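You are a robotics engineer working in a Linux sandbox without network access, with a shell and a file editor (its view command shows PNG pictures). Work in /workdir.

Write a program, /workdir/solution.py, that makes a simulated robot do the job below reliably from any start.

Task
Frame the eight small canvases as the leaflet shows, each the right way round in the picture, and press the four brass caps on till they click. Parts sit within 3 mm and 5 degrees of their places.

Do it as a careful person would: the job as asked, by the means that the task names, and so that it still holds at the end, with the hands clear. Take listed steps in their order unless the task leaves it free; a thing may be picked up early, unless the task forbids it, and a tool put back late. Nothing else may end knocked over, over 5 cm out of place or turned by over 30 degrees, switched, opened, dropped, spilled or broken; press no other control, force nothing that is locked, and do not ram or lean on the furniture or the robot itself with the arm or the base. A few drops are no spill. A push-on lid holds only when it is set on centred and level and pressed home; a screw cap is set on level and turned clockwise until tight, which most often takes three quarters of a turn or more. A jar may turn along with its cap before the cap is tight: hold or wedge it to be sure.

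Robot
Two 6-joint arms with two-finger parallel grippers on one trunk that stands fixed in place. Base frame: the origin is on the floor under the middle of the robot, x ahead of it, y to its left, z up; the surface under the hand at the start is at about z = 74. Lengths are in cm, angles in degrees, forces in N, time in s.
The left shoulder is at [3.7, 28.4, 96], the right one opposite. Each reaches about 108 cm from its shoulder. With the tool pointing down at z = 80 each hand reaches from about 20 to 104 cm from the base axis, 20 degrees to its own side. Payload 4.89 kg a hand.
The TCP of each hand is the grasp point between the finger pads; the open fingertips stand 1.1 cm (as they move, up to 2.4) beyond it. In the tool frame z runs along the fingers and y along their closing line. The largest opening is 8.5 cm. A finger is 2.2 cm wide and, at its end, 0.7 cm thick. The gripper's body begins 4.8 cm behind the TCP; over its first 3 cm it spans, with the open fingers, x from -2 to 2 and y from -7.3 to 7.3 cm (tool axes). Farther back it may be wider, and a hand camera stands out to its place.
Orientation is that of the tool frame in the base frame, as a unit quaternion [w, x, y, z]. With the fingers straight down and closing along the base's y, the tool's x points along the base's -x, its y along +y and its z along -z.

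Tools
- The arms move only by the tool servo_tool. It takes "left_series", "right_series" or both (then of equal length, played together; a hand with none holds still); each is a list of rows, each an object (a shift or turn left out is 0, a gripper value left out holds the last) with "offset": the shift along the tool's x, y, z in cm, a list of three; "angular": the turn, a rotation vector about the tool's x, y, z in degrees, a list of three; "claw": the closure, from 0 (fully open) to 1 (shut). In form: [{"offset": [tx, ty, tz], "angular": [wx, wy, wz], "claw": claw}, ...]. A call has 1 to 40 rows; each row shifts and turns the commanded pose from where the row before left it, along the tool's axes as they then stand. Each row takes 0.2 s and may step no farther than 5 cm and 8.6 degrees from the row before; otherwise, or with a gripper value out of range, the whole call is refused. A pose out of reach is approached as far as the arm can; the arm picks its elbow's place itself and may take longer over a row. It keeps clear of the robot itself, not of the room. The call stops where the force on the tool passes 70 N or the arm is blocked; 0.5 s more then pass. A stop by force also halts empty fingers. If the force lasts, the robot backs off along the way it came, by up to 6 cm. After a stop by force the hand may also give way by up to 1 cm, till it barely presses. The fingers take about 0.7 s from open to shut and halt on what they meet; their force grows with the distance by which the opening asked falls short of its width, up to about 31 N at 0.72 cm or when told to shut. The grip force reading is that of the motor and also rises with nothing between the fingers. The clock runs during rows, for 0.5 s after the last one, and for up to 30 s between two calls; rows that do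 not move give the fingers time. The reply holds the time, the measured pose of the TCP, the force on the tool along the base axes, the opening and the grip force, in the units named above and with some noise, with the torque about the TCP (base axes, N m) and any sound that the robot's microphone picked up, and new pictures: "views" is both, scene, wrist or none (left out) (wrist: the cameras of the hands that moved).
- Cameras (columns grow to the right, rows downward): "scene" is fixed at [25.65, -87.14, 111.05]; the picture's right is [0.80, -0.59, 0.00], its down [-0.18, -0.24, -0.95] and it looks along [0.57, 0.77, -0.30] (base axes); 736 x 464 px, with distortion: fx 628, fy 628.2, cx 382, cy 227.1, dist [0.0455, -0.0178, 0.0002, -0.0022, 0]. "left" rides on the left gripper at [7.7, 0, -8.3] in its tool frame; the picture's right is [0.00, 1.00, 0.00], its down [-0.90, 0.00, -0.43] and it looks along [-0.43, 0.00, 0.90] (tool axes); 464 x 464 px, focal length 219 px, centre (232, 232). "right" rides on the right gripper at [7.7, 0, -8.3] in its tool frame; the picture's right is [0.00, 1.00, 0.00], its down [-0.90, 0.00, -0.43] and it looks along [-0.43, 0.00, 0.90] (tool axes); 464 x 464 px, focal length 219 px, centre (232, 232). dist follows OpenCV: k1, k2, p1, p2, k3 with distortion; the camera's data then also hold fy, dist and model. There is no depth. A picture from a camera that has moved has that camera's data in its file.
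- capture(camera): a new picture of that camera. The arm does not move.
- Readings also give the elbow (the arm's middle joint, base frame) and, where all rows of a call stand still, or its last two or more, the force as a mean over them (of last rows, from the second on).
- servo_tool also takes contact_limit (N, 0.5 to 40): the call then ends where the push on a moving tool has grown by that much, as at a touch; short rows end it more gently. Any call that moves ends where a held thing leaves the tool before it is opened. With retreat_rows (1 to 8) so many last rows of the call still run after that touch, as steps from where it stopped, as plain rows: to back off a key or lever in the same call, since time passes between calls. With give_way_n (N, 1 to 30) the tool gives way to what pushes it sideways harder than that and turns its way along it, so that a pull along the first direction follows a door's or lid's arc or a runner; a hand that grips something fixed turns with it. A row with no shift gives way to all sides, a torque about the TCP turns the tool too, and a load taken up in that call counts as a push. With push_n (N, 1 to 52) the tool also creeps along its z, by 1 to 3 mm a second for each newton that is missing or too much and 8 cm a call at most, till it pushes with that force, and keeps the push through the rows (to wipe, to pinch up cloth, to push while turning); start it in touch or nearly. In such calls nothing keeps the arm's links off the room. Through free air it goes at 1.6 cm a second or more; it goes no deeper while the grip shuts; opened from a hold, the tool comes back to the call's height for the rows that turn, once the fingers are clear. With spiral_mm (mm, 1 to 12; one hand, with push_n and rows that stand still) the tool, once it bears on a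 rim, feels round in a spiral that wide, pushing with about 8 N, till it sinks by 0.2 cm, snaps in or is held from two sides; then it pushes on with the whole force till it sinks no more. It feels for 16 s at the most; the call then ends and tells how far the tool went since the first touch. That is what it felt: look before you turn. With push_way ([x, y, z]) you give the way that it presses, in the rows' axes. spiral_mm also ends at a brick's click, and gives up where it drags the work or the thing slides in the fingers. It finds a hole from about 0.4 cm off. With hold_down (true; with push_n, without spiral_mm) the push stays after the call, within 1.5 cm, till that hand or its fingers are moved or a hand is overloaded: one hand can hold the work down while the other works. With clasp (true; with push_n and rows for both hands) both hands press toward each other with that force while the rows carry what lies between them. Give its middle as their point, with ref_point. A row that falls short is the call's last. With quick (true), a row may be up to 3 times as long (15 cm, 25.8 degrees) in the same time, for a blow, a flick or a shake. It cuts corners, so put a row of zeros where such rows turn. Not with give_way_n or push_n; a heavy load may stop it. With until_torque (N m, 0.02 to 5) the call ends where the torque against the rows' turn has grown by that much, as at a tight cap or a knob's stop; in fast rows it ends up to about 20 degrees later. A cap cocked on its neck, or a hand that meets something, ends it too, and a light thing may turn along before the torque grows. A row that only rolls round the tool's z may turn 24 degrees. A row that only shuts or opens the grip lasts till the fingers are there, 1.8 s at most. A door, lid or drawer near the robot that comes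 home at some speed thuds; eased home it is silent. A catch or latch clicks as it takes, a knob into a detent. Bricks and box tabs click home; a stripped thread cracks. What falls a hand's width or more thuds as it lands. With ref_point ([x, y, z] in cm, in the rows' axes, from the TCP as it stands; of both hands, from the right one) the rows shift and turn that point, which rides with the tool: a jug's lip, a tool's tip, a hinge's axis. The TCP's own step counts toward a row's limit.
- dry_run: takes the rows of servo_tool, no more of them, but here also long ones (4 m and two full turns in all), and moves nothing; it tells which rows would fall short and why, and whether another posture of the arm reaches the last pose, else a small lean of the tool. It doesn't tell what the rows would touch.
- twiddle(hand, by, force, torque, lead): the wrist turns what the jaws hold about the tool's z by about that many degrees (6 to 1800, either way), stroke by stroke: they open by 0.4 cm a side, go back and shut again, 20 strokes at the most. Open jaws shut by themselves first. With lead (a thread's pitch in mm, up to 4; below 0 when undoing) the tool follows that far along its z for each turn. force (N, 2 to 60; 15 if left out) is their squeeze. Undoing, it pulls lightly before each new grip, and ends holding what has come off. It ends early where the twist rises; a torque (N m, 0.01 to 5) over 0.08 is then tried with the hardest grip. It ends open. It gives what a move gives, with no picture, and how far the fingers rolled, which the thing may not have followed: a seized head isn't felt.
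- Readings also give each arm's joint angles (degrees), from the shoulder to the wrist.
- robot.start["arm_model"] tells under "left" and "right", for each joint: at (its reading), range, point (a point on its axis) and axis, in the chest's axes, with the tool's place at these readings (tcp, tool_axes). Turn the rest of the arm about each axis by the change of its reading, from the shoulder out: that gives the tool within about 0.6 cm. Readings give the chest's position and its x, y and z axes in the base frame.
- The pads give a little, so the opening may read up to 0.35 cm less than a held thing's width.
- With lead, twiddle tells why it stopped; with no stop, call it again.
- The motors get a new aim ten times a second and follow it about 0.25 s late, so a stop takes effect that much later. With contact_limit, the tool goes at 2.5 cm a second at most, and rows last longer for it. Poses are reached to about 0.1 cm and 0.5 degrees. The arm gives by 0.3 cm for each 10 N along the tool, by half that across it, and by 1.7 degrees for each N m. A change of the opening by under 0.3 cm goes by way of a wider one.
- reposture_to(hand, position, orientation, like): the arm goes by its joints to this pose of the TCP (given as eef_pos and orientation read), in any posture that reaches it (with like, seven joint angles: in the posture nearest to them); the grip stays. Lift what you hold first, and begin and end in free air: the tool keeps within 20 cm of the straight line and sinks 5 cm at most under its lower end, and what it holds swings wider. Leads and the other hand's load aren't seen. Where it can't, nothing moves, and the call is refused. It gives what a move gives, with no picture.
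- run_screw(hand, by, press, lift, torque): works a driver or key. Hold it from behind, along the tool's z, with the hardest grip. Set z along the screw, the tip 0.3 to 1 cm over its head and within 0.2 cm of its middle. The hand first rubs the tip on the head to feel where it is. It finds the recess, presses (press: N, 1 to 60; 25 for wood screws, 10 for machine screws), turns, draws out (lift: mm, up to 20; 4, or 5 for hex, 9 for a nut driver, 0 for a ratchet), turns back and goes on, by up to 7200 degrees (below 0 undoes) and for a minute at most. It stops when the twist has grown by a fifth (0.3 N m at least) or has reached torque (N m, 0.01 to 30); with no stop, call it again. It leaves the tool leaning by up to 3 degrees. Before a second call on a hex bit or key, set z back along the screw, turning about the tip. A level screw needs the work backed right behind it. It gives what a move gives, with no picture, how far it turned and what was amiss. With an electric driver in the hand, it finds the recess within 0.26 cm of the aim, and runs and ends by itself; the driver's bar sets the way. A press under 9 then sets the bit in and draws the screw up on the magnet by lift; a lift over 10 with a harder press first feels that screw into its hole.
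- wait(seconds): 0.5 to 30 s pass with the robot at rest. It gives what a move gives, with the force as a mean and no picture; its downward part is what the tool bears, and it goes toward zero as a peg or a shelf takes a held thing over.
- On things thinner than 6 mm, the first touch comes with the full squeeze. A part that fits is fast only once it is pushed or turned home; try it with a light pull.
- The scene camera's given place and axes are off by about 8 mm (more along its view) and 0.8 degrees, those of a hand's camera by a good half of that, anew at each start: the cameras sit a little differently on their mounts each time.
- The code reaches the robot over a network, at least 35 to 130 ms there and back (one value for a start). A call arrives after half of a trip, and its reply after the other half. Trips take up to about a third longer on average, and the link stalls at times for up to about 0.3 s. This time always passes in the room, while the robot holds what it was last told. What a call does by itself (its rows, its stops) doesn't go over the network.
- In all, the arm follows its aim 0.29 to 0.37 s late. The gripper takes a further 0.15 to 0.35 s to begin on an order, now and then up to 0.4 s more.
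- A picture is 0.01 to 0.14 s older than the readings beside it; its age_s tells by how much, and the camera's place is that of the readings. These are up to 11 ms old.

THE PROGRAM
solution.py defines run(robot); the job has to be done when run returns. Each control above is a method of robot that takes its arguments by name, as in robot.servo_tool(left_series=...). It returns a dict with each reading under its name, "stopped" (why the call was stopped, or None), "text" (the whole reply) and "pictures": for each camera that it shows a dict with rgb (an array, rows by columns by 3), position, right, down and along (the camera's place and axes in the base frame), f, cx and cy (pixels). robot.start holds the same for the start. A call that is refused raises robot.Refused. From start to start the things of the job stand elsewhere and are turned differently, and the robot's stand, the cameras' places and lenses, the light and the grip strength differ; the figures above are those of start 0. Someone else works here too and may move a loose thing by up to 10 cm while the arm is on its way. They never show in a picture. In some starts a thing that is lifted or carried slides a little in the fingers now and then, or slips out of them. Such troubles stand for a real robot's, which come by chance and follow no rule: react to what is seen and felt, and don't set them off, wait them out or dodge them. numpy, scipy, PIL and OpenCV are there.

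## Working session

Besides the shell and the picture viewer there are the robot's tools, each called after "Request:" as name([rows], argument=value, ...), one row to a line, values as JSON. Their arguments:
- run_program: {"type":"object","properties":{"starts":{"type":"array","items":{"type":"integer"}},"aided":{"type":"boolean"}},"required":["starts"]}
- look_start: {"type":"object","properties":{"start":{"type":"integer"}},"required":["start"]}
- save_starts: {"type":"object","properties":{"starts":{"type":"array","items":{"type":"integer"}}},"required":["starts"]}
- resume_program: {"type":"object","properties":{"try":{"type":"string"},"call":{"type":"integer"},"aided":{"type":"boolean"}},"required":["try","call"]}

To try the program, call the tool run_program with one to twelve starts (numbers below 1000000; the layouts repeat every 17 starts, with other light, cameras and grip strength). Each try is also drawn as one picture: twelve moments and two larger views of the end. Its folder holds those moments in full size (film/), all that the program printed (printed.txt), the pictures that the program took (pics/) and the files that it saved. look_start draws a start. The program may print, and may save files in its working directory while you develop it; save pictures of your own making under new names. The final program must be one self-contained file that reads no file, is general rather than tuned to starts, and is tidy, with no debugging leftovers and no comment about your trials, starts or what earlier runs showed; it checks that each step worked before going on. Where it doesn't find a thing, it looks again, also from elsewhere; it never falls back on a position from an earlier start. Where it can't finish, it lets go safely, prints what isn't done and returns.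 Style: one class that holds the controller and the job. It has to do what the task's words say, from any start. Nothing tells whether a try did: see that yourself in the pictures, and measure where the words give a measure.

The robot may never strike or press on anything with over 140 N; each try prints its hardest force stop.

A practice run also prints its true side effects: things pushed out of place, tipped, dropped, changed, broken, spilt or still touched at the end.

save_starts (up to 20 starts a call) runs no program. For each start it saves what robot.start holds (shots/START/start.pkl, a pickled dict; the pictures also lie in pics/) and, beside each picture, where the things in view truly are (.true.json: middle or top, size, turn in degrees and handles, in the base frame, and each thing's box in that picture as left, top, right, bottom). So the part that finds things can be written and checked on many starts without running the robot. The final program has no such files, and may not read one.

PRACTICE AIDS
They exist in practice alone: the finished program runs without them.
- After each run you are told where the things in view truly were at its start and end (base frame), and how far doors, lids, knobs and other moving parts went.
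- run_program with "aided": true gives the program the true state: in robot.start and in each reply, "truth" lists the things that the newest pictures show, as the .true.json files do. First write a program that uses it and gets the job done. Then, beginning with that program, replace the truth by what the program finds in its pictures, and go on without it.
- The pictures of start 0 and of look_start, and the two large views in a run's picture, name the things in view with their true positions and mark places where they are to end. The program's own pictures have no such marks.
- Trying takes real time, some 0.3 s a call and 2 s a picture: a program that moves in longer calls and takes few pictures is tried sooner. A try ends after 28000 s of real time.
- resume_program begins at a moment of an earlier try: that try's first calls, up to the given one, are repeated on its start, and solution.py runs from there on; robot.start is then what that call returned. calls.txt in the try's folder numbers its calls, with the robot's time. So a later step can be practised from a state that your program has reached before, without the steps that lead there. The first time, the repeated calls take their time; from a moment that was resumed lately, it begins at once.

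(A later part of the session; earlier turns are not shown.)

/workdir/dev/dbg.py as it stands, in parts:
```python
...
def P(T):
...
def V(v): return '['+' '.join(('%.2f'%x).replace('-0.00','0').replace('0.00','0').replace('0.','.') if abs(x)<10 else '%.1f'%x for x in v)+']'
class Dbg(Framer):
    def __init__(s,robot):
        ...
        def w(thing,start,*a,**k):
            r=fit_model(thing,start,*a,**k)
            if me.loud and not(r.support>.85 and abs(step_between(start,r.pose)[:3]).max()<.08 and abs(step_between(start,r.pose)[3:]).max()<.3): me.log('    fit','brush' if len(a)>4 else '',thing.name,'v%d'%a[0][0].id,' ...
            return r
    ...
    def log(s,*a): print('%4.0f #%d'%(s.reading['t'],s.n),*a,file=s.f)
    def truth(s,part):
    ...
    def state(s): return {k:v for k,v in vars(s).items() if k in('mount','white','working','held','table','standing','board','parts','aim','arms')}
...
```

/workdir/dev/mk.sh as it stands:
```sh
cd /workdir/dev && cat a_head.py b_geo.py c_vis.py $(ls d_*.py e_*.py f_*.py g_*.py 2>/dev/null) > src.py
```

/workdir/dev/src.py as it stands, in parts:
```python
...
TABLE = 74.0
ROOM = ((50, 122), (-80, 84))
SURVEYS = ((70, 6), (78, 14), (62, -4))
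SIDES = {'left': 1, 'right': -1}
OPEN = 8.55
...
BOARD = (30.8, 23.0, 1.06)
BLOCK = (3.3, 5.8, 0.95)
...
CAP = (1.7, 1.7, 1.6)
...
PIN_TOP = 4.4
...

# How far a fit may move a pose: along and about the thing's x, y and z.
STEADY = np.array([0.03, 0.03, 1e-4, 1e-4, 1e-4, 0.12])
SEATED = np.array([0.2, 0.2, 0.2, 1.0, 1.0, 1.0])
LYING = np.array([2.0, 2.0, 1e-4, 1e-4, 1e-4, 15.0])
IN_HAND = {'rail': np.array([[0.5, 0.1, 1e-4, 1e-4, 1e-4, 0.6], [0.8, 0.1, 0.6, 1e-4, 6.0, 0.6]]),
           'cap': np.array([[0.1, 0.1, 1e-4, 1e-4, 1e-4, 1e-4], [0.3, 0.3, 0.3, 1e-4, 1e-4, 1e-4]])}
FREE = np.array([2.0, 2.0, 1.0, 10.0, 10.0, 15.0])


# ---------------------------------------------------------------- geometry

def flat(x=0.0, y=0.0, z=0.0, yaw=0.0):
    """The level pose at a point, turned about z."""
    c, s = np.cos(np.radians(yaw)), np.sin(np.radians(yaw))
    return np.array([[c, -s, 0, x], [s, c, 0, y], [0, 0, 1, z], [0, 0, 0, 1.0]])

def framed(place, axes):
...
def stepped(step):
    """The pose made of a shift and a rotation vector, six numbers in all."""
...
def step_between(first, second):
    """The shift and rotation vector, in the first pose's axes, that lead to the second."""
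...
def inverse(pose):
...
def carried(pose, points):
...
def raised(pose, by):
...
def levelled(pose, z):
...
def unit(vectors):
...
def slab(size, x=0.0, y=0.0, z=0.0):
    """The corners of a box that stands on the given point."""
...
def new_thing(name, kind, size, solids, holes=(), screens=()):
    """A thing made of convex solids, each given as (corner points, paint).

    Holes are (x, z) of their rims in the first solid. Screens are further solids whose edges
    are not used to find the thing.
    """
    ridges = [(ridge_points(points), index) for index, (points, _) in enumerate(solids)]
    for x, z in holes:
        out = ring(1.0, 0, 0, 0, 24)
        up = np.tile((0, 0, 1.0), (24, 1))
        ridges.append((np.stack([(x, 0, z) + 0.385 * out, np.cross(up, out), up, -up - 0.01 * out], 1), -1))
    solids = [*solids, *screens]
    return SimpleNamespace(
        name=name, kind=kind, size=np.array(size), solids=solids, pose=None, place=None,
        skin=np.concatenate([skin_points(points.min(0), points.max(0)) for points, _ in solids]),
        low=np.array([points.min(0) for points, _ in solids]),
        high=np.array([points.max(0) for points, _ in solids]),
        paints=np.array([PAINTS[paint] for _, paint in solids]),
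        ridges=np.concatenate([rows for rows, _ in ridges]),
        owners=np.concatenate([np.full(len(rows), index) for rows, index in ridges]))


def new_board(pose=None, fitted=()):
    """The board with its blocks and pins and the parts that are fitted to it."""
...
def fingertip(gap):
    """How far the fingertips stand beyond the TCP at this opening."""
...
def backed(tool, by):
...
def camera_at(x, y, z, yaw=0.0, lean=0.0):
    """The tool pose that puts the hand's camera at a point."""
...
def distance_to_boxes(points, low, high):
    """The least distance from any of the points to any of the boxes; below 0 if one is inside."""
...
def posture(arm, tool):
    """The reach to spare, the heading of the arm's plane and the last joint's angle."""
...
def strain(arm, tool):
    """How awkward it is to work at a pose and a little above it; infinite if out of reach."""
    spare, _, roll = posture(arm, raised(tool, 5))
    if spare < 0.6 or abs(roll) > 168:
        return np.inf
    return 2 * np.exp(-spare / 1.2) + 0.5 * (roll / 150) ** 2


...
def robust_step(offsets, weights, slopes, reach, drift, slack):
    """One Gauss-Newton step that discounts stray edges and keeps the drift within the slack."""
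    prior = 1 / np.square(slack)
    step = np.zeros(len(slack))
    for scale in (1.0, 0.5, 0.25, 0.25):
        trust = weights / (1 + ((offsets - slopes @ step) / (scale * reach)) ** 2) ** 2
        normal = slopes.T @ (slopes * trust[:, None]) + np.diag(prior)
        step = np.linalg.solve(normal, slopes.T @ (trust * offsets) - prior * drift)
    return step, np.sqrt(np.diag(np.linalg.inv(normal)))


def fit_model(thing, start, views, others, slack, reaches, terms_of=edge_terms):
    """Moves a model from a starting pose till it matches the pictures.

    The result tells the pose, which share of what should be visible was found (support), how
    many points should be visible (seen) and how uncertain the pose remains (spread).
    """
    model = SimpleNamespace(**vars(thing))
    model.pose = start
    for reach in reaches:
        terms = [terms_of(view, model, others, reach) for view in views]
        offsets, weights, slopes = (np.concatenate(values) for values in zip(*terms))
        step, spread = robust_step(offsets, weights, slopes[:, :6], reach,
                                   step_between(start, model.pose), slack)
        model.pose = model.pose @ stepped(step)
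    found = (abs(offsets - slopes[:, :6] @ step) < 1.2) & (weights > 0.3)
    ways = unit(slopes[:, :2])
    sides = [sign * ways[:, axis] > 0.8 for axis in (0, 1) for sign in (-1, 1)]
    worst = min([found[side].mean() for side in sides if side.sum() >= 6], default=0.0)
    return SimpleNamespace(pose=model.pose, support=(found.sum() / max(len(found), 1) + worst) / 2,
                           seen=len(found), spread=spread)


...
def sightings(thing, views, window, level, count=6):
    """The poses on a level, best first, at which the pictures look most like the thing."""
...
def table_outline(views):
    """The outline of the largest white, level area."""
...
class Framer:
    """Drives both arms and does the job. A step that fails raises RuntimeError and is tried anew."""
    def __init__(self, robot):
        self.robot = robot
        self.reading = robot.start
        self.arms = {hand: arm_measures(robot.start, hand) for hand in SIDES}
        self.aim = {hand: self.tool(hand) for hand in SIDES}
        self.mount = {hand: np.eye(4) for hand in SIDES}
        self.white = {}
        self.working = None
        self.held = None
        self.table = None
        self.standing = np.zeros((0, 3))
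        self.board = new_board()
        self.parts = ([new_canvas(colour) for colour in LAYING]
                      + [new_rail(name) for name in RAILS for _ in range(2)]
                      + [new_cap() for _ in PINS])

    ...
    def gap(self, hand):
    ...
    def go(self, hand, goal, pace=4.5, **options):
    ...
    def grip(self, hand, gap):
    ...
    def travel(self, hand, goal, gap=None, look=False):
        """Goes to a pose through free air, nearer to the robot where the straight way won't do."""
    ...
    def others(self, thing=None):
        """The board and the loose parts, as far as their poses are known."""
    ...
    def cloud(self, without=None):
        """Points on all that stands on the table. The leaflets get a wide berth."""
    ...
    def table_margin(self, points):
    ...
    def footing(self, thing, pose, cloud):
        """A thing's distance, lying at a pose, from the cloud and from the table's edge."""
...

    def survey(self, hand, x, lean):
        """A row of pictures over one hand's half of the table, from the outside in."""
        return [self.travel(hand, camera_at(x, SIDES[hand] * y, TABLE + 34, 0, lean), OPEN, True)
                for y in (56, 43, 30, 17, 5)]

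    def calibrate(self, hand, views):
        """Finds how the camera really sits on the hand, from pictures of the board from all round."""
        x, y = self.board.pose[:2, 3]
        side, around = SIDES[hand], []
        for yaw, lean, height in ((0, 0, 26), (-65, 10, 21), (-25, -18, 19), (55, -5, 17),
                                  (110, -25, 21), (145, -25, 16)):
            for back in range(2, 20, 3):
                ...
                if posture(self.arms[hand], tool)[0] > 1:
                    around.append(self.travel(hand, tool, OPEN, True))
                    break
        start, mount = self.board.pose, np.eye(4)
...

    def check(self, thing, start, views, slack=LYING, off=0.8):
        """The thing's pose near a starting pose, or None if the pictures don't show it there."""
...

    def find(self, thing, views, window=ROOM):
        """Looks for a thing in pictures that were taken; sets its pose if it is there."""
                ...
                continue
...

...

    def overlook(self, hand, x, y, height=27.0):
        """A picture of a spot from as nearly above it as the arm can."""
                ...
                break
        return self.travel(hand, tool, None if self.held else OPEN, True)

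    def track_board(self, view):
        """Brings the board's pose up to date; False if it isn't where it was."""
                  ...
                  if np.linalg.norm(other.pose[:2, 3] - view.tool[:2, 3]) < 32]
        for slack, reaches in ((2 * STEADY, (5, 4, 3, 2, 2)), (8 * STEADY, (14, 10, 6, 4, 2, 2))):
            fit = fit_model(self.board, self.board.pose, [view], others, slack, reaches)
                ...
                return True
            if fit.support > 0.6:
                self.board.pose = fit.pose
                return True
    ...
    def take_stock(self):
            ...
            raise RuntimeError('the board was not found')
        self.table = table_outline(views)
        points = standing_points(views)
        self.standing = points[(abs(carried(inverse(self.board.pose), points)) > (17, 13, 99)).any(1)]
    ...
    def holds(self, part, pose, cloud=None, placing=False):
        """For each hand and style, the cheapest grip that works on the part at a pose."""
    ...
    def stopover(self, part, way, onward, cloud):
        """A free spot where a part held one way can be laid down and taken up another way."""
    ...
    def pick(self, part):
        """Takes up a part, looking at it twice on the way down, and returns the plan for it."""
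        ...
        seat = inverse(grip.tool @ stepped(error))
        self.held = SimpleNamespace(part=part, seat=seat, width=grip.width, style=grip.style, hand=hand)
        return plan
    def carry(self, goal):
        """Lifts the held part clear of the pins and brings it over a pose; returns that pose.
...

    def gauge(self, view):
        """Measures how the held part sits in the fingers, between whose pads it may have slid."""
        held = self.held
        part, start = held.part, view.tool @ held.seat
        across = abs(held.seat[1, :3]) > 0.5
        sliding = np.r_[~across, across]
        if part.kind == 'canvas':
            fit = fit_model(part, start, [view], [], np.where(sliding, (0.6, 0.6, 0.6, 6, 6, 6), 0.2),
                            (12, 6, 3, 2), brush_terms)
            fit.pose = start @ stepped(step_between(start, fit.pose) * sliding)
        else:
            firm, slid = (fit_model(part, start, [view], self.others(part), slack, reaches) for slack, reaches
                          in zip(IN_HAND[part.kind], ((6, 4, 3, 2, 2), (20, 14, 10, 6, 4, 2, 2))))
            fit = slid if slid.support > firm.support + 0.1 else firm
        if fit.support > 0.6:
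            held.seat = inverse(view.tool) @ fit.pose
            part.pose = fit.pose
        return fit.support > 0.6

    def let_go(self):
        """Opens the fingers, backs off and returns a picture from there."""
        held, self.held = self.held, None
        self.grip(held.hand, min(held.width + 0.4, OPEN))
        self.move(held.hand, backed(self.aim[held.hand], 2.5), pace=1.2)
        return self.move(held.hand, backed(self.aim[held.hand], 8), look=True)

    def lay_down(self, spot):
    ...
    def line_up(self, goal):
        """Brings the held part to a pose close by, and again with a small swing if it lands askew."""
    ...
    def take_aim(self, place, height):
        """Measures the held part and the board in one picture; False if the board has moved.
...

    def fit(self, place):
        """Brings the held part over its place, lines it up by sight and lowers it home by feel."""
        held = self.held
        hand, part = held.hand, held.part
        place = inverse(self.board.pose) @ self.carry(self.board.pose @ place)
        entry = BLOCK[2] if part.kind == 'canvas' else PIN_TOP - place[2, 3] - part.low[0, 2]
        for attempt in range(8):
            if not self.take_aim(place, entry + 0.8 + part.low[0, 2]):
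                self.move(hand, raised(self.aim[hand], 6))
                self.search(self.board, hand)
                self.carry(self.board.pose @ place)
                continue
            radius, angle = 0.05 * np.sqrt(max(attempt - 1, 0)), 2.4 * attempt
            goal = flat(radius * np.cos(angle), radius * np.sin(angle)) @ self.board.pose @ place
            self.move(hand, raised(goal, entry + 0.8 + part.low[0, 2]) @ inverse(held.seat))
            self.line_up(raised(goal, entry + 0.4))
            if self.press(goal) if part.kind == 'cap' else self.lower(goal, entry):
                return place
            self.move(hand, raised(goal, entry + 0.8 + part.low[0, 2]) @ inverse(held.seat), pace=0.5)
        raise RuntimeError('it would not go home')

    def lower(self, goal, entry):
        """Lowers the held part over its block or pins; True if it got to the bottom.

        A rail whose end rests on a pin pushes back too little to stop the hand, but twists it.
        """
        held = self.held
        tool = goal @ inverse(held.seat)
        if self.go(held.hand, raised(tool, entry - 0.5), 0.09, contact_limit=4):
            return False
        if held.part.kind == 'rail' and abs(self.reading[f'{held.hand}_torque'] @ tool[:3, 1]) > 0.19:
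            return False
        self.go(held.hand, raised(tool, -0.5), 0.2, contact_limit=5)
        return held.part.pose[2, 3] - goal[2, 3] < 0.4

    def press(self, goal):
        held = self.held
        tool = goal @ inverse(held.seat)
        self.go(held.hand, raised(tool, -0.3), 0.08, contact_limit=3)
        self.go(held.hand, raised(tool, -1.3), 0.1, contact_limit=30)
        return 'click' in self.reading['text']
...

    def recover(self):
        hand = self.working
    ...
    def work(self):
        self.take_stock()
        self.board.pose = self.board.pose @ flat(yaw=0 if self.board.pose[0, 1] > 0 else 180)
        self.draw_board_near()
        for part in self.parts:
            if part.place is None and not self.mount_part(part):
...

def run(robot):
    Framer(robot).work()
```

View /workdir/v/a.png

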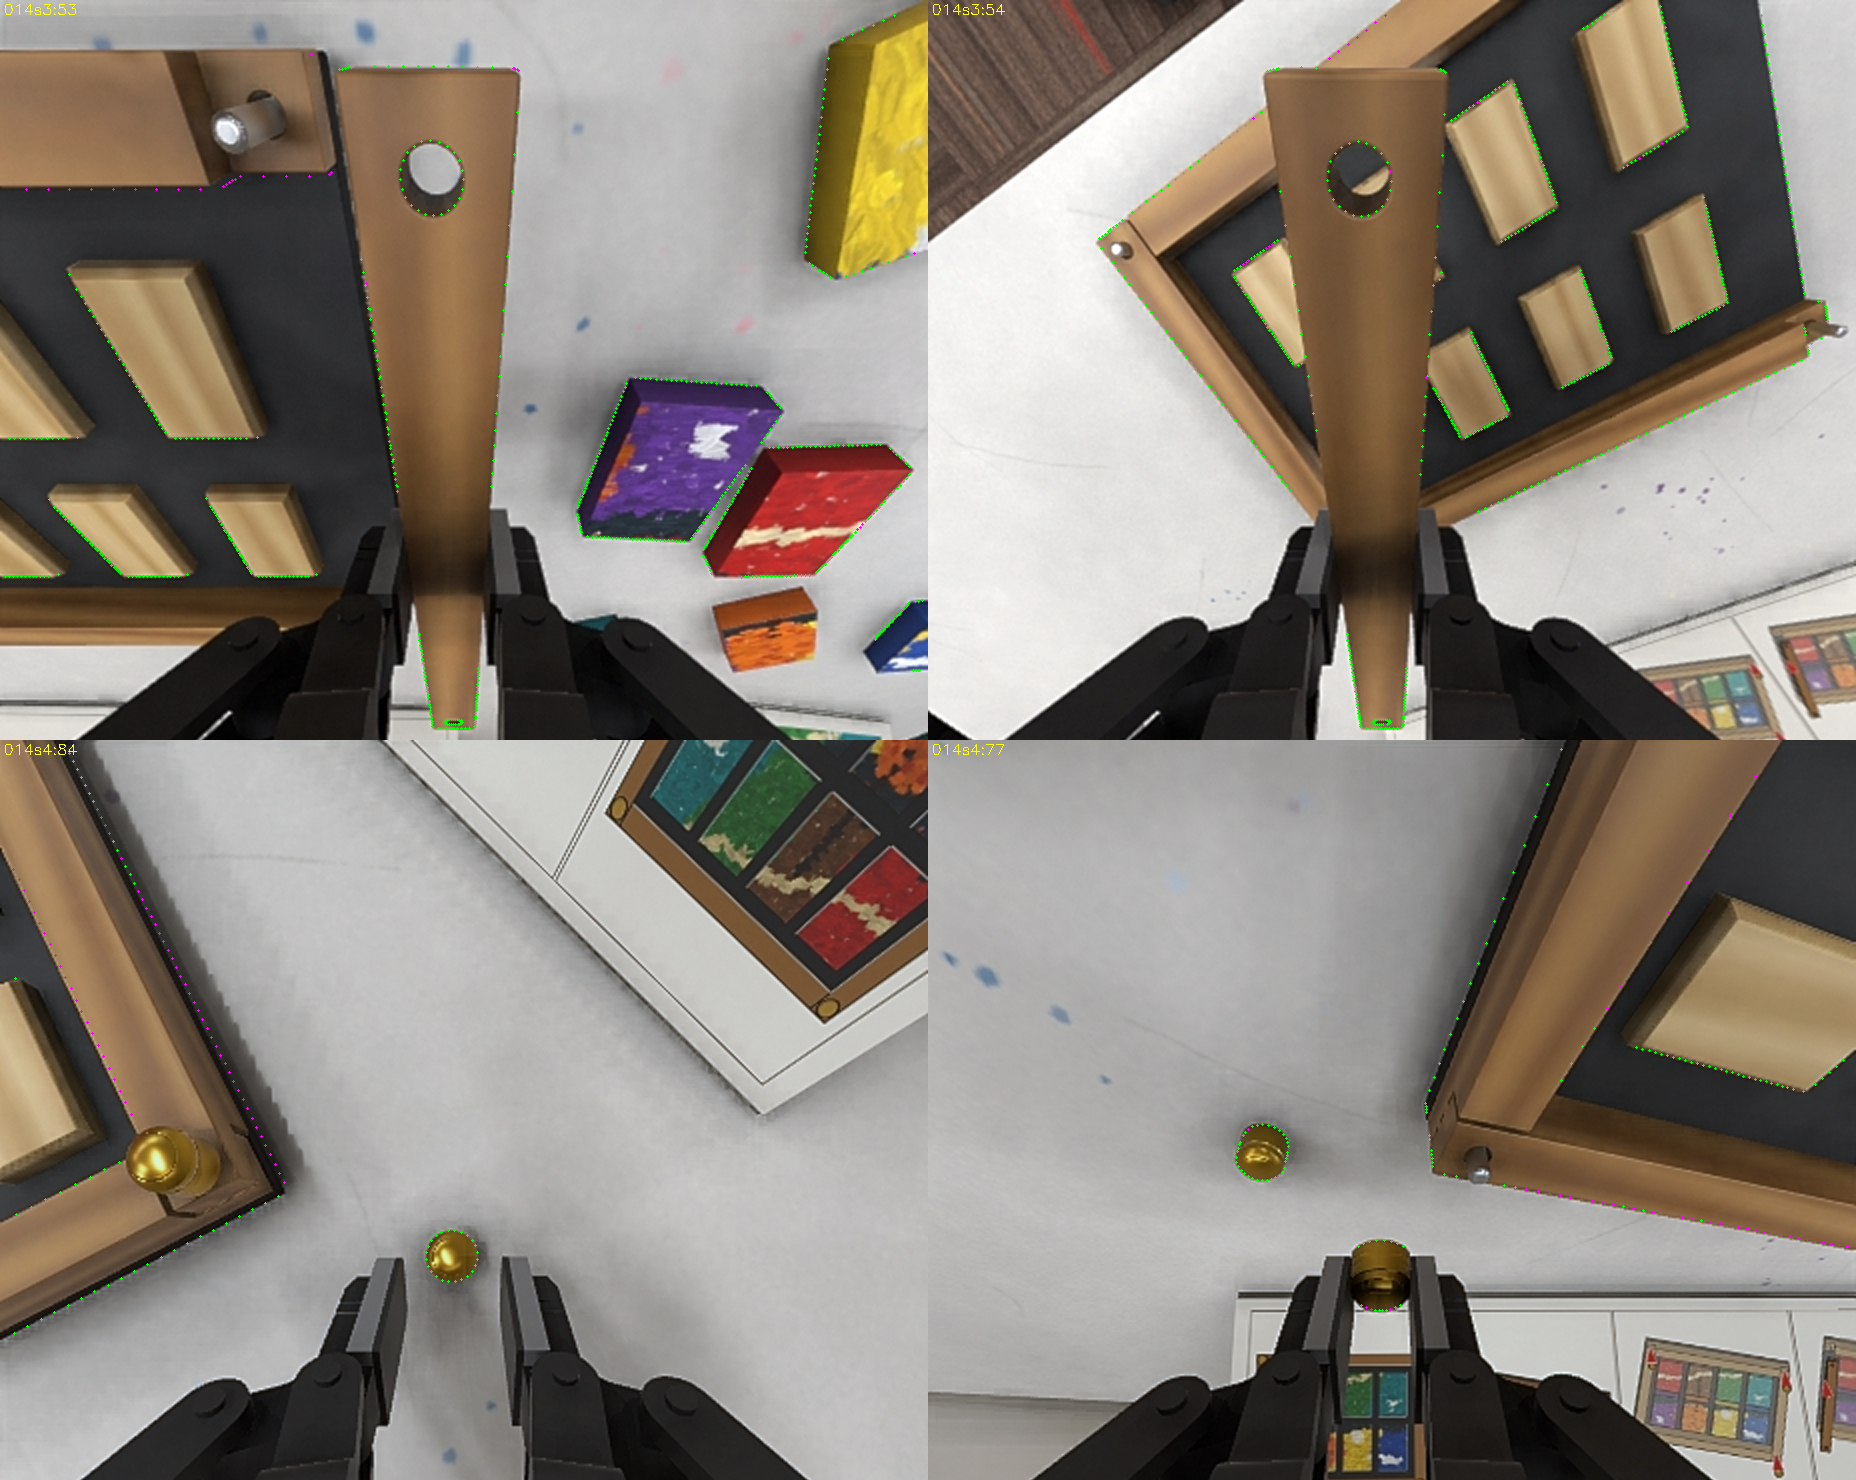

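```bash
cd /workdir/dev; mkdir -p bak; cp ?_*.py bak/ 2>/dev/null; python3 - <<'E'
import re
def sub(f,a,b,n=1):
    s=open(f).read(); assert s.count(a)>=1,(f,a); open(f,'w').write(s.replace(a,b) if n==0 else s.replace(a,b,n))
# head
s=open('a_head.py').read()
i=s.index('# How far a fit may move')
s=s[:i]+'''# How far a fit may move a pose: along and about the thing's x, y and z.
STEADY = np.array([0.03, 0.03, 0, 0, 0, 0.12])
SEATED = np.array([0.2, 0.2, 0.2, 1, 1, 1])
LYING = np.array([2, 2, 0, 0, 0, 15])
FALLEN = {'board': LYING, 'canvas': np.array([2, 2, 1, 12, 12, 15]),
          'rail': np.array([2, 2, 1, 2, 6, 15]), 'cap': np.array([2, 2, 1, 0, 0, 0])}
GRIPPED = {'rail': np.array([0.5, 0.1, 0, 0, 0, 0.6]), 'cap': np.array([0.02, 0.02, 0, 0, 0, 0])}
SLID = {'rail': np.array([0.8, 0.1, 0.15, 0, 6, 0.6]), 'cap': np.array([0.3, 0.3, 0.3, 0, 0, 0])}

# Heights above the table at which a fallen part may lie, and shifts (x, y, yaw) from which a
# fit is tried anew.
LEVELS = (0.0, 1.0, 2.0, 3.0)
RESTARTS = {'board': list(product((0, 1.2, -1.2), (0, 1.2, -1.2), (0, 2.5, -2.5))),
            'rail': [(0, 0, 0), (1.5, 0, 0), (-1.5, 0, 0)], 'canvas': [(0, 0, 0)], 'cap': [(0, 0, 0)]}
'''
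open('a_head.py','w').write(s)
# geo
sub('b_geo.py',"solids=solids, pose=None, place=None,","solids=solids, pose=None, place=None, troubles=0,")
sub('b_geo.py',"""    spare, _, roll = posture(arm, raised(tool, 5))
""","""    spare, _, roll = posture(arm, raised(tool, 5))
    spare = min(spare, posture(arm, backed(tool, 9))[0] + 1.5)
""")
# vis
sub('c_vis.py','''    """One Gauss-Newton step that discounts stray edges and keeps the drift within the slack."""
    prior = 1 / np.square(slack)
    step = np.zeros(len(slack))
''','''    """One Gauss-Newton step that discounts stray edges and keeps the drift within the slack.

    The slack is one amount for each unknown, or rows that each are a likely motion.
    """
    motions = np.diag(slack) if slack.ndim == 1 else slack
    prior = np.linalg.inv(motions.T @ motions + 1e-8 * np.eye(len(drift)))
    step = np.zeros(len(drift))
''')
sub('c_vis.py',"+ np.diag(prior)","+ prior")
sub('c_vis.py',"- prior * drift","- prior @ drift")
sub('c_vis.py','''    found = (abs(offsets - slopes[:, :6] @ step) < 1.2) & (weights > 0.3)
''','''    allowed = np.maximum(1.2, 0.07 * np.linalg.norm(slopes[:, :3], axis=1))
    found = (abs(offsets - slopes[:, :6] @ step) < allowed) & (weights > 0.3)
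    share = found.sum() / max(len(found), 1)
''')
sub('c_vis.py',"default=0.0)\n    return SimpleNamespace(pose=model.pose, support=(found.sum() / max(len(found), 1) + worst) / 2,\n                           seen=len(found), spread=spread)",
 "default=share)\n    return SimpleNamespace(pose=model.pose, support=(share + worst) / 2, seen=len(found), spread=spread)")
# ctl
sub('d_ctl.py','''                self.held = None
                raise RuntimeError('it slipped out of the fingers')''','''                self.held.part.pose = levelled(self.held.part.pose, TABLE)
                self.held = None
                raise RuntimeError('it slipped out of the fingers')''')
sub('d_ctl.py','''        return [self.travel(hand, camera_at(x, SIDES[hand] * y, TABLE + 34, 0, lean), OPEN, True)
                for y in (56, 43, 30, 17, 5)]''','''        return [self.look_from(hand, camera_at(x, SIDES[hand] * y, TABLE + 34, 0, lean))
                for y in (56, 43, 30, 17, 5)]''')
sub('d_ctl.py','''    def survey(self, hand, x, lean):''','''    def look_from(self, hand, tool):
        return self.travel(hand, tool, None if self.held else OPEN, True)

    def survey(self, hand, x, lean):''')
sub('d_ctl.py',"around.append(self.travel(hand, tool, OPEN, True))","around.append(self.look_from(hand, tool))")
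sub('d_ctl.py',"        return self.travel(hand, tool, None if self.held else OPEN, True)\n\n    def track_board","        return self.look_from(hand, tool)\n\n    def track_board")
s=open('d_ctl.py').read()
i=s.index('    def find(self'); j=s.index('    def overlook(self')
s=s[:i]+'''    def vacant(self, thing, pose):
        """Whether a thing's middle would be over the table at this pose, and not in another thing."""
        middle = carried(pose, [thing.size * (0, 0, 0.5)])
        return self.table_margin(middle) > -3 and all(
            distance_to_boxes(carried(inverse(other.pose), middle), other.low, other.high) > 0.3
            for other in self.others(thing))

    def find(self, thing, views, window=ROOM, slack=LYING, levels=LEVELS[:1]):
        """Looks for a thing in pictures that were taken; sets its pose if it is there."""
        starts = [] if thing.pose is None else [thing.pose]
        starts += [start for level in levels for start in sightings(thing, views, window, TABLE + level, 12)]
        for start, (x, y, yaw) in product(starts, RESTARTS[thing.kind]):
            if thing is self.board and start[:3, 0] @ thing.pose[:3, 0] < 0:
                start = start @ flat(yaw=180)
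            pose = self.check(thing, start @ flat(x, y, 0, yaw), views, slack) if self.vacant(thing, start) else None
            if pose is not None and self.vacant(thing, pose):
                lying = abs(carried(pose, slab(thing.size * (1, 1, 0)))[:, 2] - TABLE).max() < 0.5
                thing.pose = levelled(pose, TABLE) if lying else pose
                return True
        return False

    def search(self, thing, hand):
        """Looks for a thing round where it last was, then over the whole table."""
        levels = LEVELS[:1] if thing is self.board else LEVELS
        if thing.pose is not None:
            x, y = thing.pose[:2, 3]
            window = ((x - 18, x + 18), (y - 18, y + 18))
            views = [self.overlook(hand, x + ahead, y + side) for ahead, side in ((0, -8), (6, 0), (0, 8))]
            if self.find(thing, views, window, FALLEN[thing.kind], levels):
                return
        for x, lean in SURVEYS:
            views = [view for side in ([hand] if self.held else SIDES) for view in self.survey(side, x, lean)]
            if self.find(thing, views) or self.find(thing, views, ROOM, FALLEN[thing.kind], levels):
                return
        raise RuntimeError('it is nowhere to be seen')

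'''+s[j:]
s=s.replace("            if fit.support > 0.6:\n                self.board.pose","            if fit.support > least:\n                self.board.pose")
s=s.replace("for slack, reaches in ((2 * STEADY, (5, 4, 3, 2, 2)), (8 * STEADY, (14, 10, 6, 4, 2, 2))):","for slack, reaches, least in ((2 * STEADY, (5, 4, 3, 2, 2), 0.7), (8 * STEADY, (14, 10, 6, 4, 2, 2), 0.5)):")
open('d_ctl.py','w').write(s)

s=open('e_job.py').read()
s=s.replace("self.held = SimpleNamespace(part=part, seat=seat, width=grip.width, style=grip.style, hand=hand)",
"self.held = SimpleNamespace(part=part, hand=hand, seat=seat, width=grip.width, style=grip.style,\n                                    origin=part.pose, gauged=False, clicked=False)")
i=s.index('    def gauge(self'); j=s.index('    def let_go(self')
s=s[:i]+'''    def gauge(self, view):
        """Measures how the held part sits in the fingers, between whose pads it may have slid.

        Once a rail has been measured, what is likely to change is its tilt about the pads.
        """
        held = self.held
        part, start = held.part, view.tool @ held.seat
        if part.kind == 'canvas':
            across = abs(held.seat[1, :3]) > 0.5
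            sliding = np.r_[~across, across]
            fit = fit_model(part, start, [view], [], np.where(sliding, (0.6, 0.6, 0.6, 6, 6, 6), 0.2),
                            (12, 6, 3, 2), brush_terms)
            fit.pose = start @ stepped(step_between(start, fit.pose) * sliding)
        else:
            slack = GRIPPED[part.kind]
            if part.kind == 'rail' and held.gauged:
                x, _, z = np.radians(carried(inverse(held.seat), (0, 0, 1.55)))
                slack = np.vstack([np.diag(slack * (0.05, 1, 1, 1, 1, 1)), 4 * np.array([-z, 0, x, 0, 1, 0])])
            firm = fit_model(part, start, [view], self.others(part), slack, (12, 8, 4, 3, 2, 2))
            slid = fit_model(part, start, [view], self.others(part), SLID[part.kind], (20, 14, 10, 6, 4, 2, 2))
            fit = slid if slid.support > firm.support + 0.15 else firm
        if fit.support > 0.6:
            held.seat, held.gauged = inverse(view.tool) @ fit.pose, True
            part.pose = fit.pose

'''+s[j:]
i=s.index('    def fit(self, place)')
s=s[:i]+'''    def fit(self, place):
        """Brings the held part over its place, lines it up by sight and lowers it home by feel."""
        held = self.held
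        hand, part = held.hand, held.part
        place = inverse(self.board.pose) @ self.carry(self.board.pose @ place)
        entry = BLOCK[2] if part.kind == 'canvas' else PIN_TOP - place[2, 3] - part.low[0, 2]
        hover = entry + 0.8 + part.low[0, 2]
        seat = {'canvas': self.seat_canvas, 'rail': self.seat_rail, 'cap': self.seat_cap}[part.kind]
        for attempt in range(6):
            if not self.take_aim(place, hover):
                self.move(hand, raised(self.aim[hand], 6))
                self.search(self.board, hand)
                self.carry(self.board.pose @ place)
                continue
            radius, angle = 0.08 * np.sqrt(max(attempt - 1, 0)), 2.4 * attempt
            goal = flat(radius * np.cos(angle), radius * np.sin(angle)) @ self.board.pose @ place
            self.move(hand, raised(goal, hover) @ inverse(held.seat))
            self.line_up(raised(goal, entry + 0.4))
            if seat(goal @ inverse(held.seat), entry):
                return place
            self.move(hand, raised(self.aim[hand], goal[2, 3] + hover - part.pose[2, 3]), pace=0.5)
        raise RuntimeError('it would not go home')

    def set_down(self, tool):
        """Lowers the hand till it touches; True if that is at the given pose."""
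        hand = self.held.hand
        self.go(hand, raised(tool, -0.5), 0.2, contact_limit=5)
        return self.tool(hand)[2, 3] - tool[2, 3] < 0.45

    def seat_canvas(self, tool, entry):
        return not self.go(self.held.hand, raised(tool, entry - 0.5), 0.09, contact_limit=4) and self.set_down(tool)

    def seat_rail(self, tool, entry):
        """Steps a rail down over its pins and, if it is a short one, past the shoulders of the laps.

        An end that rests on something twists the hand. On a shoulder it is eased off sideways.
        """
        hand, part = self.held.hand, self.held.part
        outward = unit((part.pose - self.board.pose)[:3, 3] * (1, 1, 0))
        levels = [entry] if part.name == 'long rail' else [entry, part.low[0, 2]]
        for level, depth in product(levels, np.linspace(-0.1, 0.5, 5)):
            for _ in range(4):
                self.move(hand, raised(tool, level - depth))
                twist = self.reading[f'{hand}_torque'] @ tool[:3, 1]
                if abs(twist) < 0.19 and self.reading[f'{hand}_wrist_force'][2] < 3.5:
                    break
                if level == entry:
                    return False
                away = np.cross(tool[:3, 1], (0, 0, 1)) * np.clip(twist / 0.19, -1, 1)
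                tool = flat(*(0.1 * away + 0.06 * outward)) @ tool
            else:
                return False
        return self.set_down(tool)

    def seat_cap(self, tool, entry):
        """Sets a cap over its pin and presses it down as hard as the fingers can hold it."""
        held = self.held
        if self.go(held.hand, raised(tool, entry - 0.55), 0.08, contact_limit=9):
            return False
        self.go(held.hand, raised(tool, -1.5), 0.08, contact_limit=20)
        held.clicked = self.heard_click()
        return self.tool(held.hand)[2, 3] - tool[2, 3] < 0.45

    def heard_click(self):
        return any(sound in self.reading['text'] for sound in ('snap', 'click'))

    def press_cap(self, hand, place):
        """Presses a cap that sits on its pin home from above, with the shut fingertips."""
        axes = self.aim[hand][:3, :3]
        tip = (-np.clip(axes[2, 0] / 0.2, -0.9, 0.9), 0, fingertip(0))
        for force in (22, 35):
            tool = framed(carried(self.board.pose @ place, (0, 0, CAP[2])) - axes @ tip, axes)
            self.move(hand, raised(tool, 2), 0)
            self.go(hand, raised(tool, -2), 0.15, contact_limit=force)
            clicked = self.heard_click()
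            self.move(hand, raised(tool, 2))
            self.track_board(self.move(hand, backed(raised(tool, 2), 7), OPEN, True))
            if clicked:
                return
        raise RuntimeError('it did not click')

    def verify(self, part, place, view):
        """Where on the board a canvas or rail that was let go is seen, if that is its place."""
        for again in (False, True):
            if again:
                view = self.overlook(view.hand, *part.pose[:2, 3], 20)
            self.track_board(view)
            fit = fit_model(part, self.board.pose @ place, [view], self.others(part), SEATED, (6, 4, 2, 2),
                            brush_terms if part.kind == 'canvas' else edge_terms)
            error = abs(step_between(self.board.pose @ place, fit.pose))
            if fit.support > 0.5 and (error < (0.35, 0.35, 0.6, 4, 4, 4)).all():
                return levelled(inverse(self.board.pose) @ fit.pose, place[2, 3])
        raise RuntimeError('it is not in its place')

    def mount(self, part):
        """Takes one part to its place, or to a spot from which it can go there."""
        if part.pose is None or part.troubles:
            self.search(part, self.working)
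        self.make_room(part)
        plan = self.pick(part)
        if plan.spot is not None:
            self.lay_down(plan.spot)
            return
        place = self.fit(plan.place)
        held, view = self.held, self.let_go()
        if part.kind == 'cap':
            self.track_board(view)
            if not held.clicked:
                self.press_cap(held.hand, place)
        else:
            place = self.verify(part, place, view)
        part.place = place
        self.board = new_board(self.board.pose, [other for other in self.parts if other.place is not None])

    def make_room(self, part):
        """Moves the nearest loose part aside if it leaves the fingers no room at this one."""
        loose = [other for other in self.others(part) if other is not self.board]
        if loose and not self.holds(part, part.pose, self.cloud(part)) and self.holds(part, part.pose):
            self.pick(min(loose, key=lambda other: self.footing(part, part.pose, carried(other.pose, other.skin))))
            self.put_aside()

    def put_aside(self):
        held = self.held
        way = (held.hand, held.style)
        spot = self.stopover(held.part, way, {way: (0.0, None)}, self.cloud(held.part))
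        self.lay_down(held.origin if spot is None else spot)

    def free_hand(self):
        """Lays down what the hand holds and draws it back from the table."""
        hand = self.working
        if self.held:
            self.put_aside()
        if hand and self.aim[hand][2, 3] < TABLE + 11:
            self.grip(hand, max(self.gap(hand), 1) + 0.8)
            self.move(hand, backed(self.aim[hand], 8))

    def attempt(self, name, step, *arguments):
        """Runs a step and tells if it went through; if not, says why and frees the hand."""
        for action in (lambda: step(*arguments), self.free_hand, self.free_hand):
            try:
                action()
                return action != self.free_hand
            except (RuntimeError, self.robot.Refused) as trouble:
                print(f'{name}: {trouble}')
        return False

    def assemble(self):
        """Fits the parts in the leaflet's order. Of like parts, one that gave trouble waits."""
        for _ in range(4 * len(self.parts)):
            waiting = [part for part in self.parts if part.place is None]
            if not waiting:
                return
            part = min((part for part in waiting if part.name == waiting[0].name), key=lambda part: part.troubles)
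            if part.troubles > 5:
                return
            part.troubles += not self.attempt(part.name, self.mount, part)

    def work(self):
        if any(self.attempt('survey', self.take_stock) for _ in range(2)):
            self.attempt('board', self.draw_board_near)
            self.assemble()
        self.attempt('parking', self.park, self.working or 'left')
        missing = [part.name for part in self.parts if part.place is None]
        print('Not fitted: ' + ', '.join(missing) if missing else 'The picture is framed and all four caps clicked.')


def run(robot):
    Framer(robot).work()
'''
s=s.replace('def mount(self, part)','def bring(self, part)').replace('self.attempt(part.name, self.mount, part)','self.attempt(part.name, self.bring, part)')
open('e_job.py','w').write(s)
sub('d_ctl.py',"        self.table = table_outline(views)\n","        self.board.pose = self.board.pose @ flat(yaw=0 if self.board.pose[0, 1] > 0 else 180)\n        self.table = table_outline(views)\n")
# dbg
s=open('dbg.py').read()
i=s.index('    def recover(s'); j=s.index('def run(robot)')
s=s[:i]+'''    def attempt(s,name,step,*a):
        s.log('=====',name); pickle.dump(s.state(),open('state_%d.pkl'%s.n,'wb'))
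        def st(*a):
            try: step(*a)
            except Exception as e: s.log('TROUBLE',repr(e)); raise
        return super().attempt(name,st,*a)
    def seat_rail(s,tool,entry):
        s.steps=[]; r=super().seat_rail(tool,entry); s.log('  rail',r,' '.join(s.steps)); s.steps=None; return r
    def move(s,hand,goal,*a,**k):
        r=super().move(hand,goal,*a,**k)
        if getattr(s,'steps',None) is not None: s.steps.append('%.2f:%.2f/%.1f'%(s.held.part.pose[2,3]-TABLE-BOARD[2],s.reading[hand+'_torque']@goal[:3,1],s.reading[hand+'_wrist_force'][2]))
        return r
    def gauge(s,v):
        b=s.held.seat; super().gauge(v); d=step_between(b,s.held.seat)
        if abs(d[:3]).max()>.1 or abs(d[3:]).max()>.7: s.log('  GAUGE',V(d),P(s.held.part.pose),s.truth(s.held.part))
'''+s[j:]
s=s.replace("'brush' if len(a)>4 else ''","'brush' if len(a)>4 and a[4] is brush_terms else ''")
open('dbg.py','w').write(s)
E
cp exp.py exp_rail.py; echo "" > exp.py; sh mk.sh; python3 -c "import src"; grep -n "1e-4\|FREE\|IN_HAND" src.py; cat /workdir/solution.py; awk 'length>118' src.py | wc -l
```

```text
import sys; sys.path.insert(0,'/workdir/dev')
from dbg import run
0
```

```bash
cd /workdir/dev; python3 - <<'E'
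s=open('e_job.py').read()
i=s.index('    def attempt(self'); j=s.index('    def assemble(self')
s=s[:i]+'''    def attempt(self, name, step, *arguments):
        """Runs a step and tells if it went through; if not, says why and frees the hand."""
        for failures, action in enumerate((lambda: step(*arguments), self.free_hand, self.free_hand)):
            try:
                action()
                return not failures
            except (RuntimeError, self.robot.Refused) as trouble:
                print(f'{name}: {trouble}')
        return False

'''+s[j:]
open('e_job.py','w').write(s)
E
sh mk.sh; python3 -c "import dbg"
```

```text
(no output)
```

Request:
run_program(starts=[0,4,10], aided=true)

```text
start 0: the program ran to its end; ended at 686 s after 346 calls; force stops 0; side effects: none; picture: runs/015_start0/film.png
truly, at the start (base frame, cm): backing board middle [81.3, -1.7, 76.2], turned -88.0 degrees; blue mini canvas middle [76.7, 50.5, 74.8], turned -102.0 degrees; yellow mini canvas middle [70.0, 21.1, 74.8], turned -154.0 degrees; orange mini canvas middle [92.0, 33.7, 74.8], turned 83.0 degrees; purple mini canvas middle [82.1, 18.7, 74.8], turned 86.0 degrees; teal mini canvas middle [93.6, 23.0, 74.8], turned -74.0 degrees; green mini canvas middle [66.3, 50.7, 74.8], turned -116.0 degrees; brown mini canvas middle [77.9, 41.0, 74.8], turned -63.0 degrees; red mini canvas middle [81.2, 30.7, 74.8], turned -99.0 degrees; long frame rail middle [82.0, -22.1, 75.2], turned 2.0 degrees; long frame rail middle [80.8, -28.0, 75.2], turned -1.0 degrees; short frame rail middle [77.5, -35.0, 75.2], turned -5.0 degrees; short frame rail middle [73.4, -46.7, 75.2], turned -141.0 degrees; corner cap middle [92.7, -31.9, 74.8],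 turned -74.0 degrees; corner cap middle [88.1, -42.2, 74.8], turned -53.0 degrees; corner cap middle [109.0, -34.3, 74.8], turned 73.0 degrees
truly, at the end (base frame, cm): backing board middle [78.5, -3.9, 76.2], turned -88.0 degrees; blue mini canvas middle [82.6, 5.9, 75.9], turned -88.0 degrees; yellow mini canvas middle [82.8, -0.6, 75.9], turned -88.0 degrees; orange mini canvas middle [83.0, -6.9, 75.9], turned -89.0 degrees; purple mini canvas middle [83.4, -13.4, 75.9], turned -88.0 degrees; teal mini canvas middle [73.6, 5.4, 75.9], turned -88.0 degrees; green mini canvas middle [73.9, -1.0, 75.9], turned -88.0 degrees; brown mini canvas middle [74.2, -7.4, 75.9], turned -88.0 degrees; red mini canvas middle [74.4, -13.7, 75.9], turned -87.0 degrees; long frame rail middle [67.9, -4.4, 76.3], turned 92.0 degrees; long frame rail middle [89.1, -3.5, 76.3], turned 92.0 degrees; short frame rail middle [77.8, 10.5, 76.3], turned 2.0 degrees; short frame rail middle [79.1, -18.4, 76.3], turned -178.0 degrees; corner cap middle [88.4, 11.0, 78.4], turned -41.0 degrees; corner cap middle [67.4, 10.0, 78.3], turned -7.0 degrees; corner cap middle [68.5, -18.8, 78.4], turned -170.0 degrees
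The picture is framed and all four caps clicked.

start 4: the program ran to its end; ended at 496 s after 246 calls; force stops 0; side effects: none; picture: runs/015_start4/film.png
truly, at the start (base frame, cm): backing board middle [80.9, 4.7, 76.2], turned -22.0 degrees; blue mini canvas middle [81.8, 50.5, 74.8], turned 166.0 degrees; yellow mini canvas middle [70.3, 29.2, 74.8], turned 99.0 degrees; orange mini canvas middle [93.9, 38.6, 74.8], turned -38.0 degrees; purple mini canvas middle [81.3, 27.5, 74.8], turned 75.0 degrees; teal mini canvas middle [91.7, 26.2, 74.8], turned -80.0 degrees; green mini canvas middle [68.8, 52.4, 74.8], turned 101.0 degrees; brown mini canvas middle [69.0, 43.0, 74.8], turned -27.0 degrees; red mini canvas middle [81.4, 38.5, 74.8], turned -67.0 degrees; long frame rail middle [79.5, -16.6, 75.2], turned 6.0 degrees; long frame rail middle [82.9, -22.7, 75.2], turned 1.0 degrees; short frame rail middle [77.6, -28.4, 75.2], turned -3.0 degrees; short frame rail middle [88.4, -43.7, 75.2], turned -173.0 degrees; corner cap middle [97.9, -17.6, 74.8], turned -50.0 degrees; corner cap middle [81.8, -37.1, 74.8], turned 62.0 degrees; corner cap middle [102.0, -28.5, 74.8], turned 111.0 degrees
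truly, at the end (base frame, cm): backing board middle [80.7, -0.4, 76.2], turned -2.0 degrees; blue mini canvas middle [71.2, 4.4, 75.9], turned -2.0 degrees; yellow mini canvas middle [77.7, 4.1, 75.9], turned -2.0 degrees; orange mini canvas middle [84.0, 3.9, 75.9], turned -2.0 degrees; purple mini canvas middle [90.4, 3.7, 75.9], turned -2.0 degrees; teal mini canvas middle [70.9, -4.6, 75.9], turned -2.0 degrees; green mini canvas middle [77.4, -4.7, 75.9], turned -2.0 degrees; brown mini canvas middle [83.8, -5.0, 75.9], turned -2.0 degrees; red mini canvas middle [90.2, -5.2, 75.9], turned -2.0 degrees; long frame rail middle [80.3, -11.0, 76.3], turned -2.0 degrees; long frame rail middle [81.0, 10.2, 76.3], turned -2.0 degrees; short frame rail middle [77.6, -28.4, 75.2], turned -3.0 degrees; short frame rail middle [66.2, 0.0, 76.3], turned -92.0 degrees; corner cap middle [97.9, -17.6, 74.8], turned -50.0 degrees; corner cap middle [81.8, -37.1, 74.8], turned 62.0 degrees; corner cap middle [102.0, -28.5, 74.8], turned 111.0 degrees
short rail: its place is out of reach
short rail: its place is out of reach
short rail: its place is out of reach
short rail: its place is out of reach
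short rail: its place is out of reach
short rail: its place is out of reach
Not fitted: short rail, cap, cap, cap, cap

start 10: the program ran to its end; ended at 711 s after 358 calls; force stops 0; side effects: none; picture: runs/015_start10/film.png
truly, at the start (base frame, cm): backing board middle [84.7, 8.7, 76.2], turned 100.0 degrees; blue mini canvas middle [87.0, 56.1, 74.8], turned -146.0 degrees; yellow mini canvas middle [65.6, 30.9, 74.8], turned 172.0 degrees; orange mini canvas middle [95.3, 41.5, 74.8], turned 5.0 degrees; purple mini canvas middle [82.1, 32.5, 74.8], turned 168.0 degrees; teal mini canvas middle [95.6, 31.6, 74.8], turned -106.0 degrees; green mini canvas middle [74.6, 58.1, 74.8], turned -18.0 degrees; brown mini canvas middle [72.0, 45.6, 74.8], turned -3.0 degrees; red mini canvas middle [85.5, 43.7, 74.8], turned -96.0 degrees; long frame rail middle [90.2, -12.5, 75.2], turned 1.0 degrees; long frame rail middle [78.9, -17.8, 75.2], turned -5.0 degrees; short frame rail middle [106.1, -33.9, 75.2], turned 82.0 degrees; short frame rail middle [80.4, -32.4, 75.2], turned 135.0 degrees; corner cap middle [96.9, -21.6, 74.8], turned -98.0 degrees; corner cap middle [96.2, -40.1, 74.8], turned 97.0 degrees; corner cap middle [100.8, -20.7, 74.8], turned -160.0 degrees
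truly, at the end (base frame, cm): backing board middle [77.8, 5.2, 76.2], turned 92.0 degrees; blue mini canvas middle [81.8, 15.0, 75.9], turned -88.0 degrees; yellow mini canvas middle [82.0, 8.5, 75.9], turned -87.0 degrees; orange mini canvas middle [82.4, 2.3, 75.9], turned -88.0 degrees; purple mini canvas middle [82.6, -4.2, 75.9], turned -87.0 degrees; teal mini canvas middle [72.9, 14.6, 75.9], turned -88.0 degrees; green mini canvas middle [73.2, 8.2, 75.9], turned -88.0 degrees; brown mini canvas middle [73.5, 1.8, 75.9], turned -88.0 degrees; red mini canvas middle [73.7, -4.6, 75.9], turned -87.0 degrees; long frame rail middle [67.2, 4.7, 76.3], turned 92.0 degrees; long frame rail middle [88.4, 5.6, 76.3], turned -88.0 degrees; short frame rail middle [77.1, 19.6, 76.3], turned 2.0 degrees; short frame rail middle [78.4, -9.3, 76.3], turned -178.0 degrees; corner cap middle [66.6, 19.2, 78.4], turned -70.0 degrees; corner cap middle [88.9, -8.8, 78.4], turned 120.0 degrees; corner cap middle [87.7, 20.1, 78.4], turned 179.0 degrees
The picture is framed and all four caps clicked.
```

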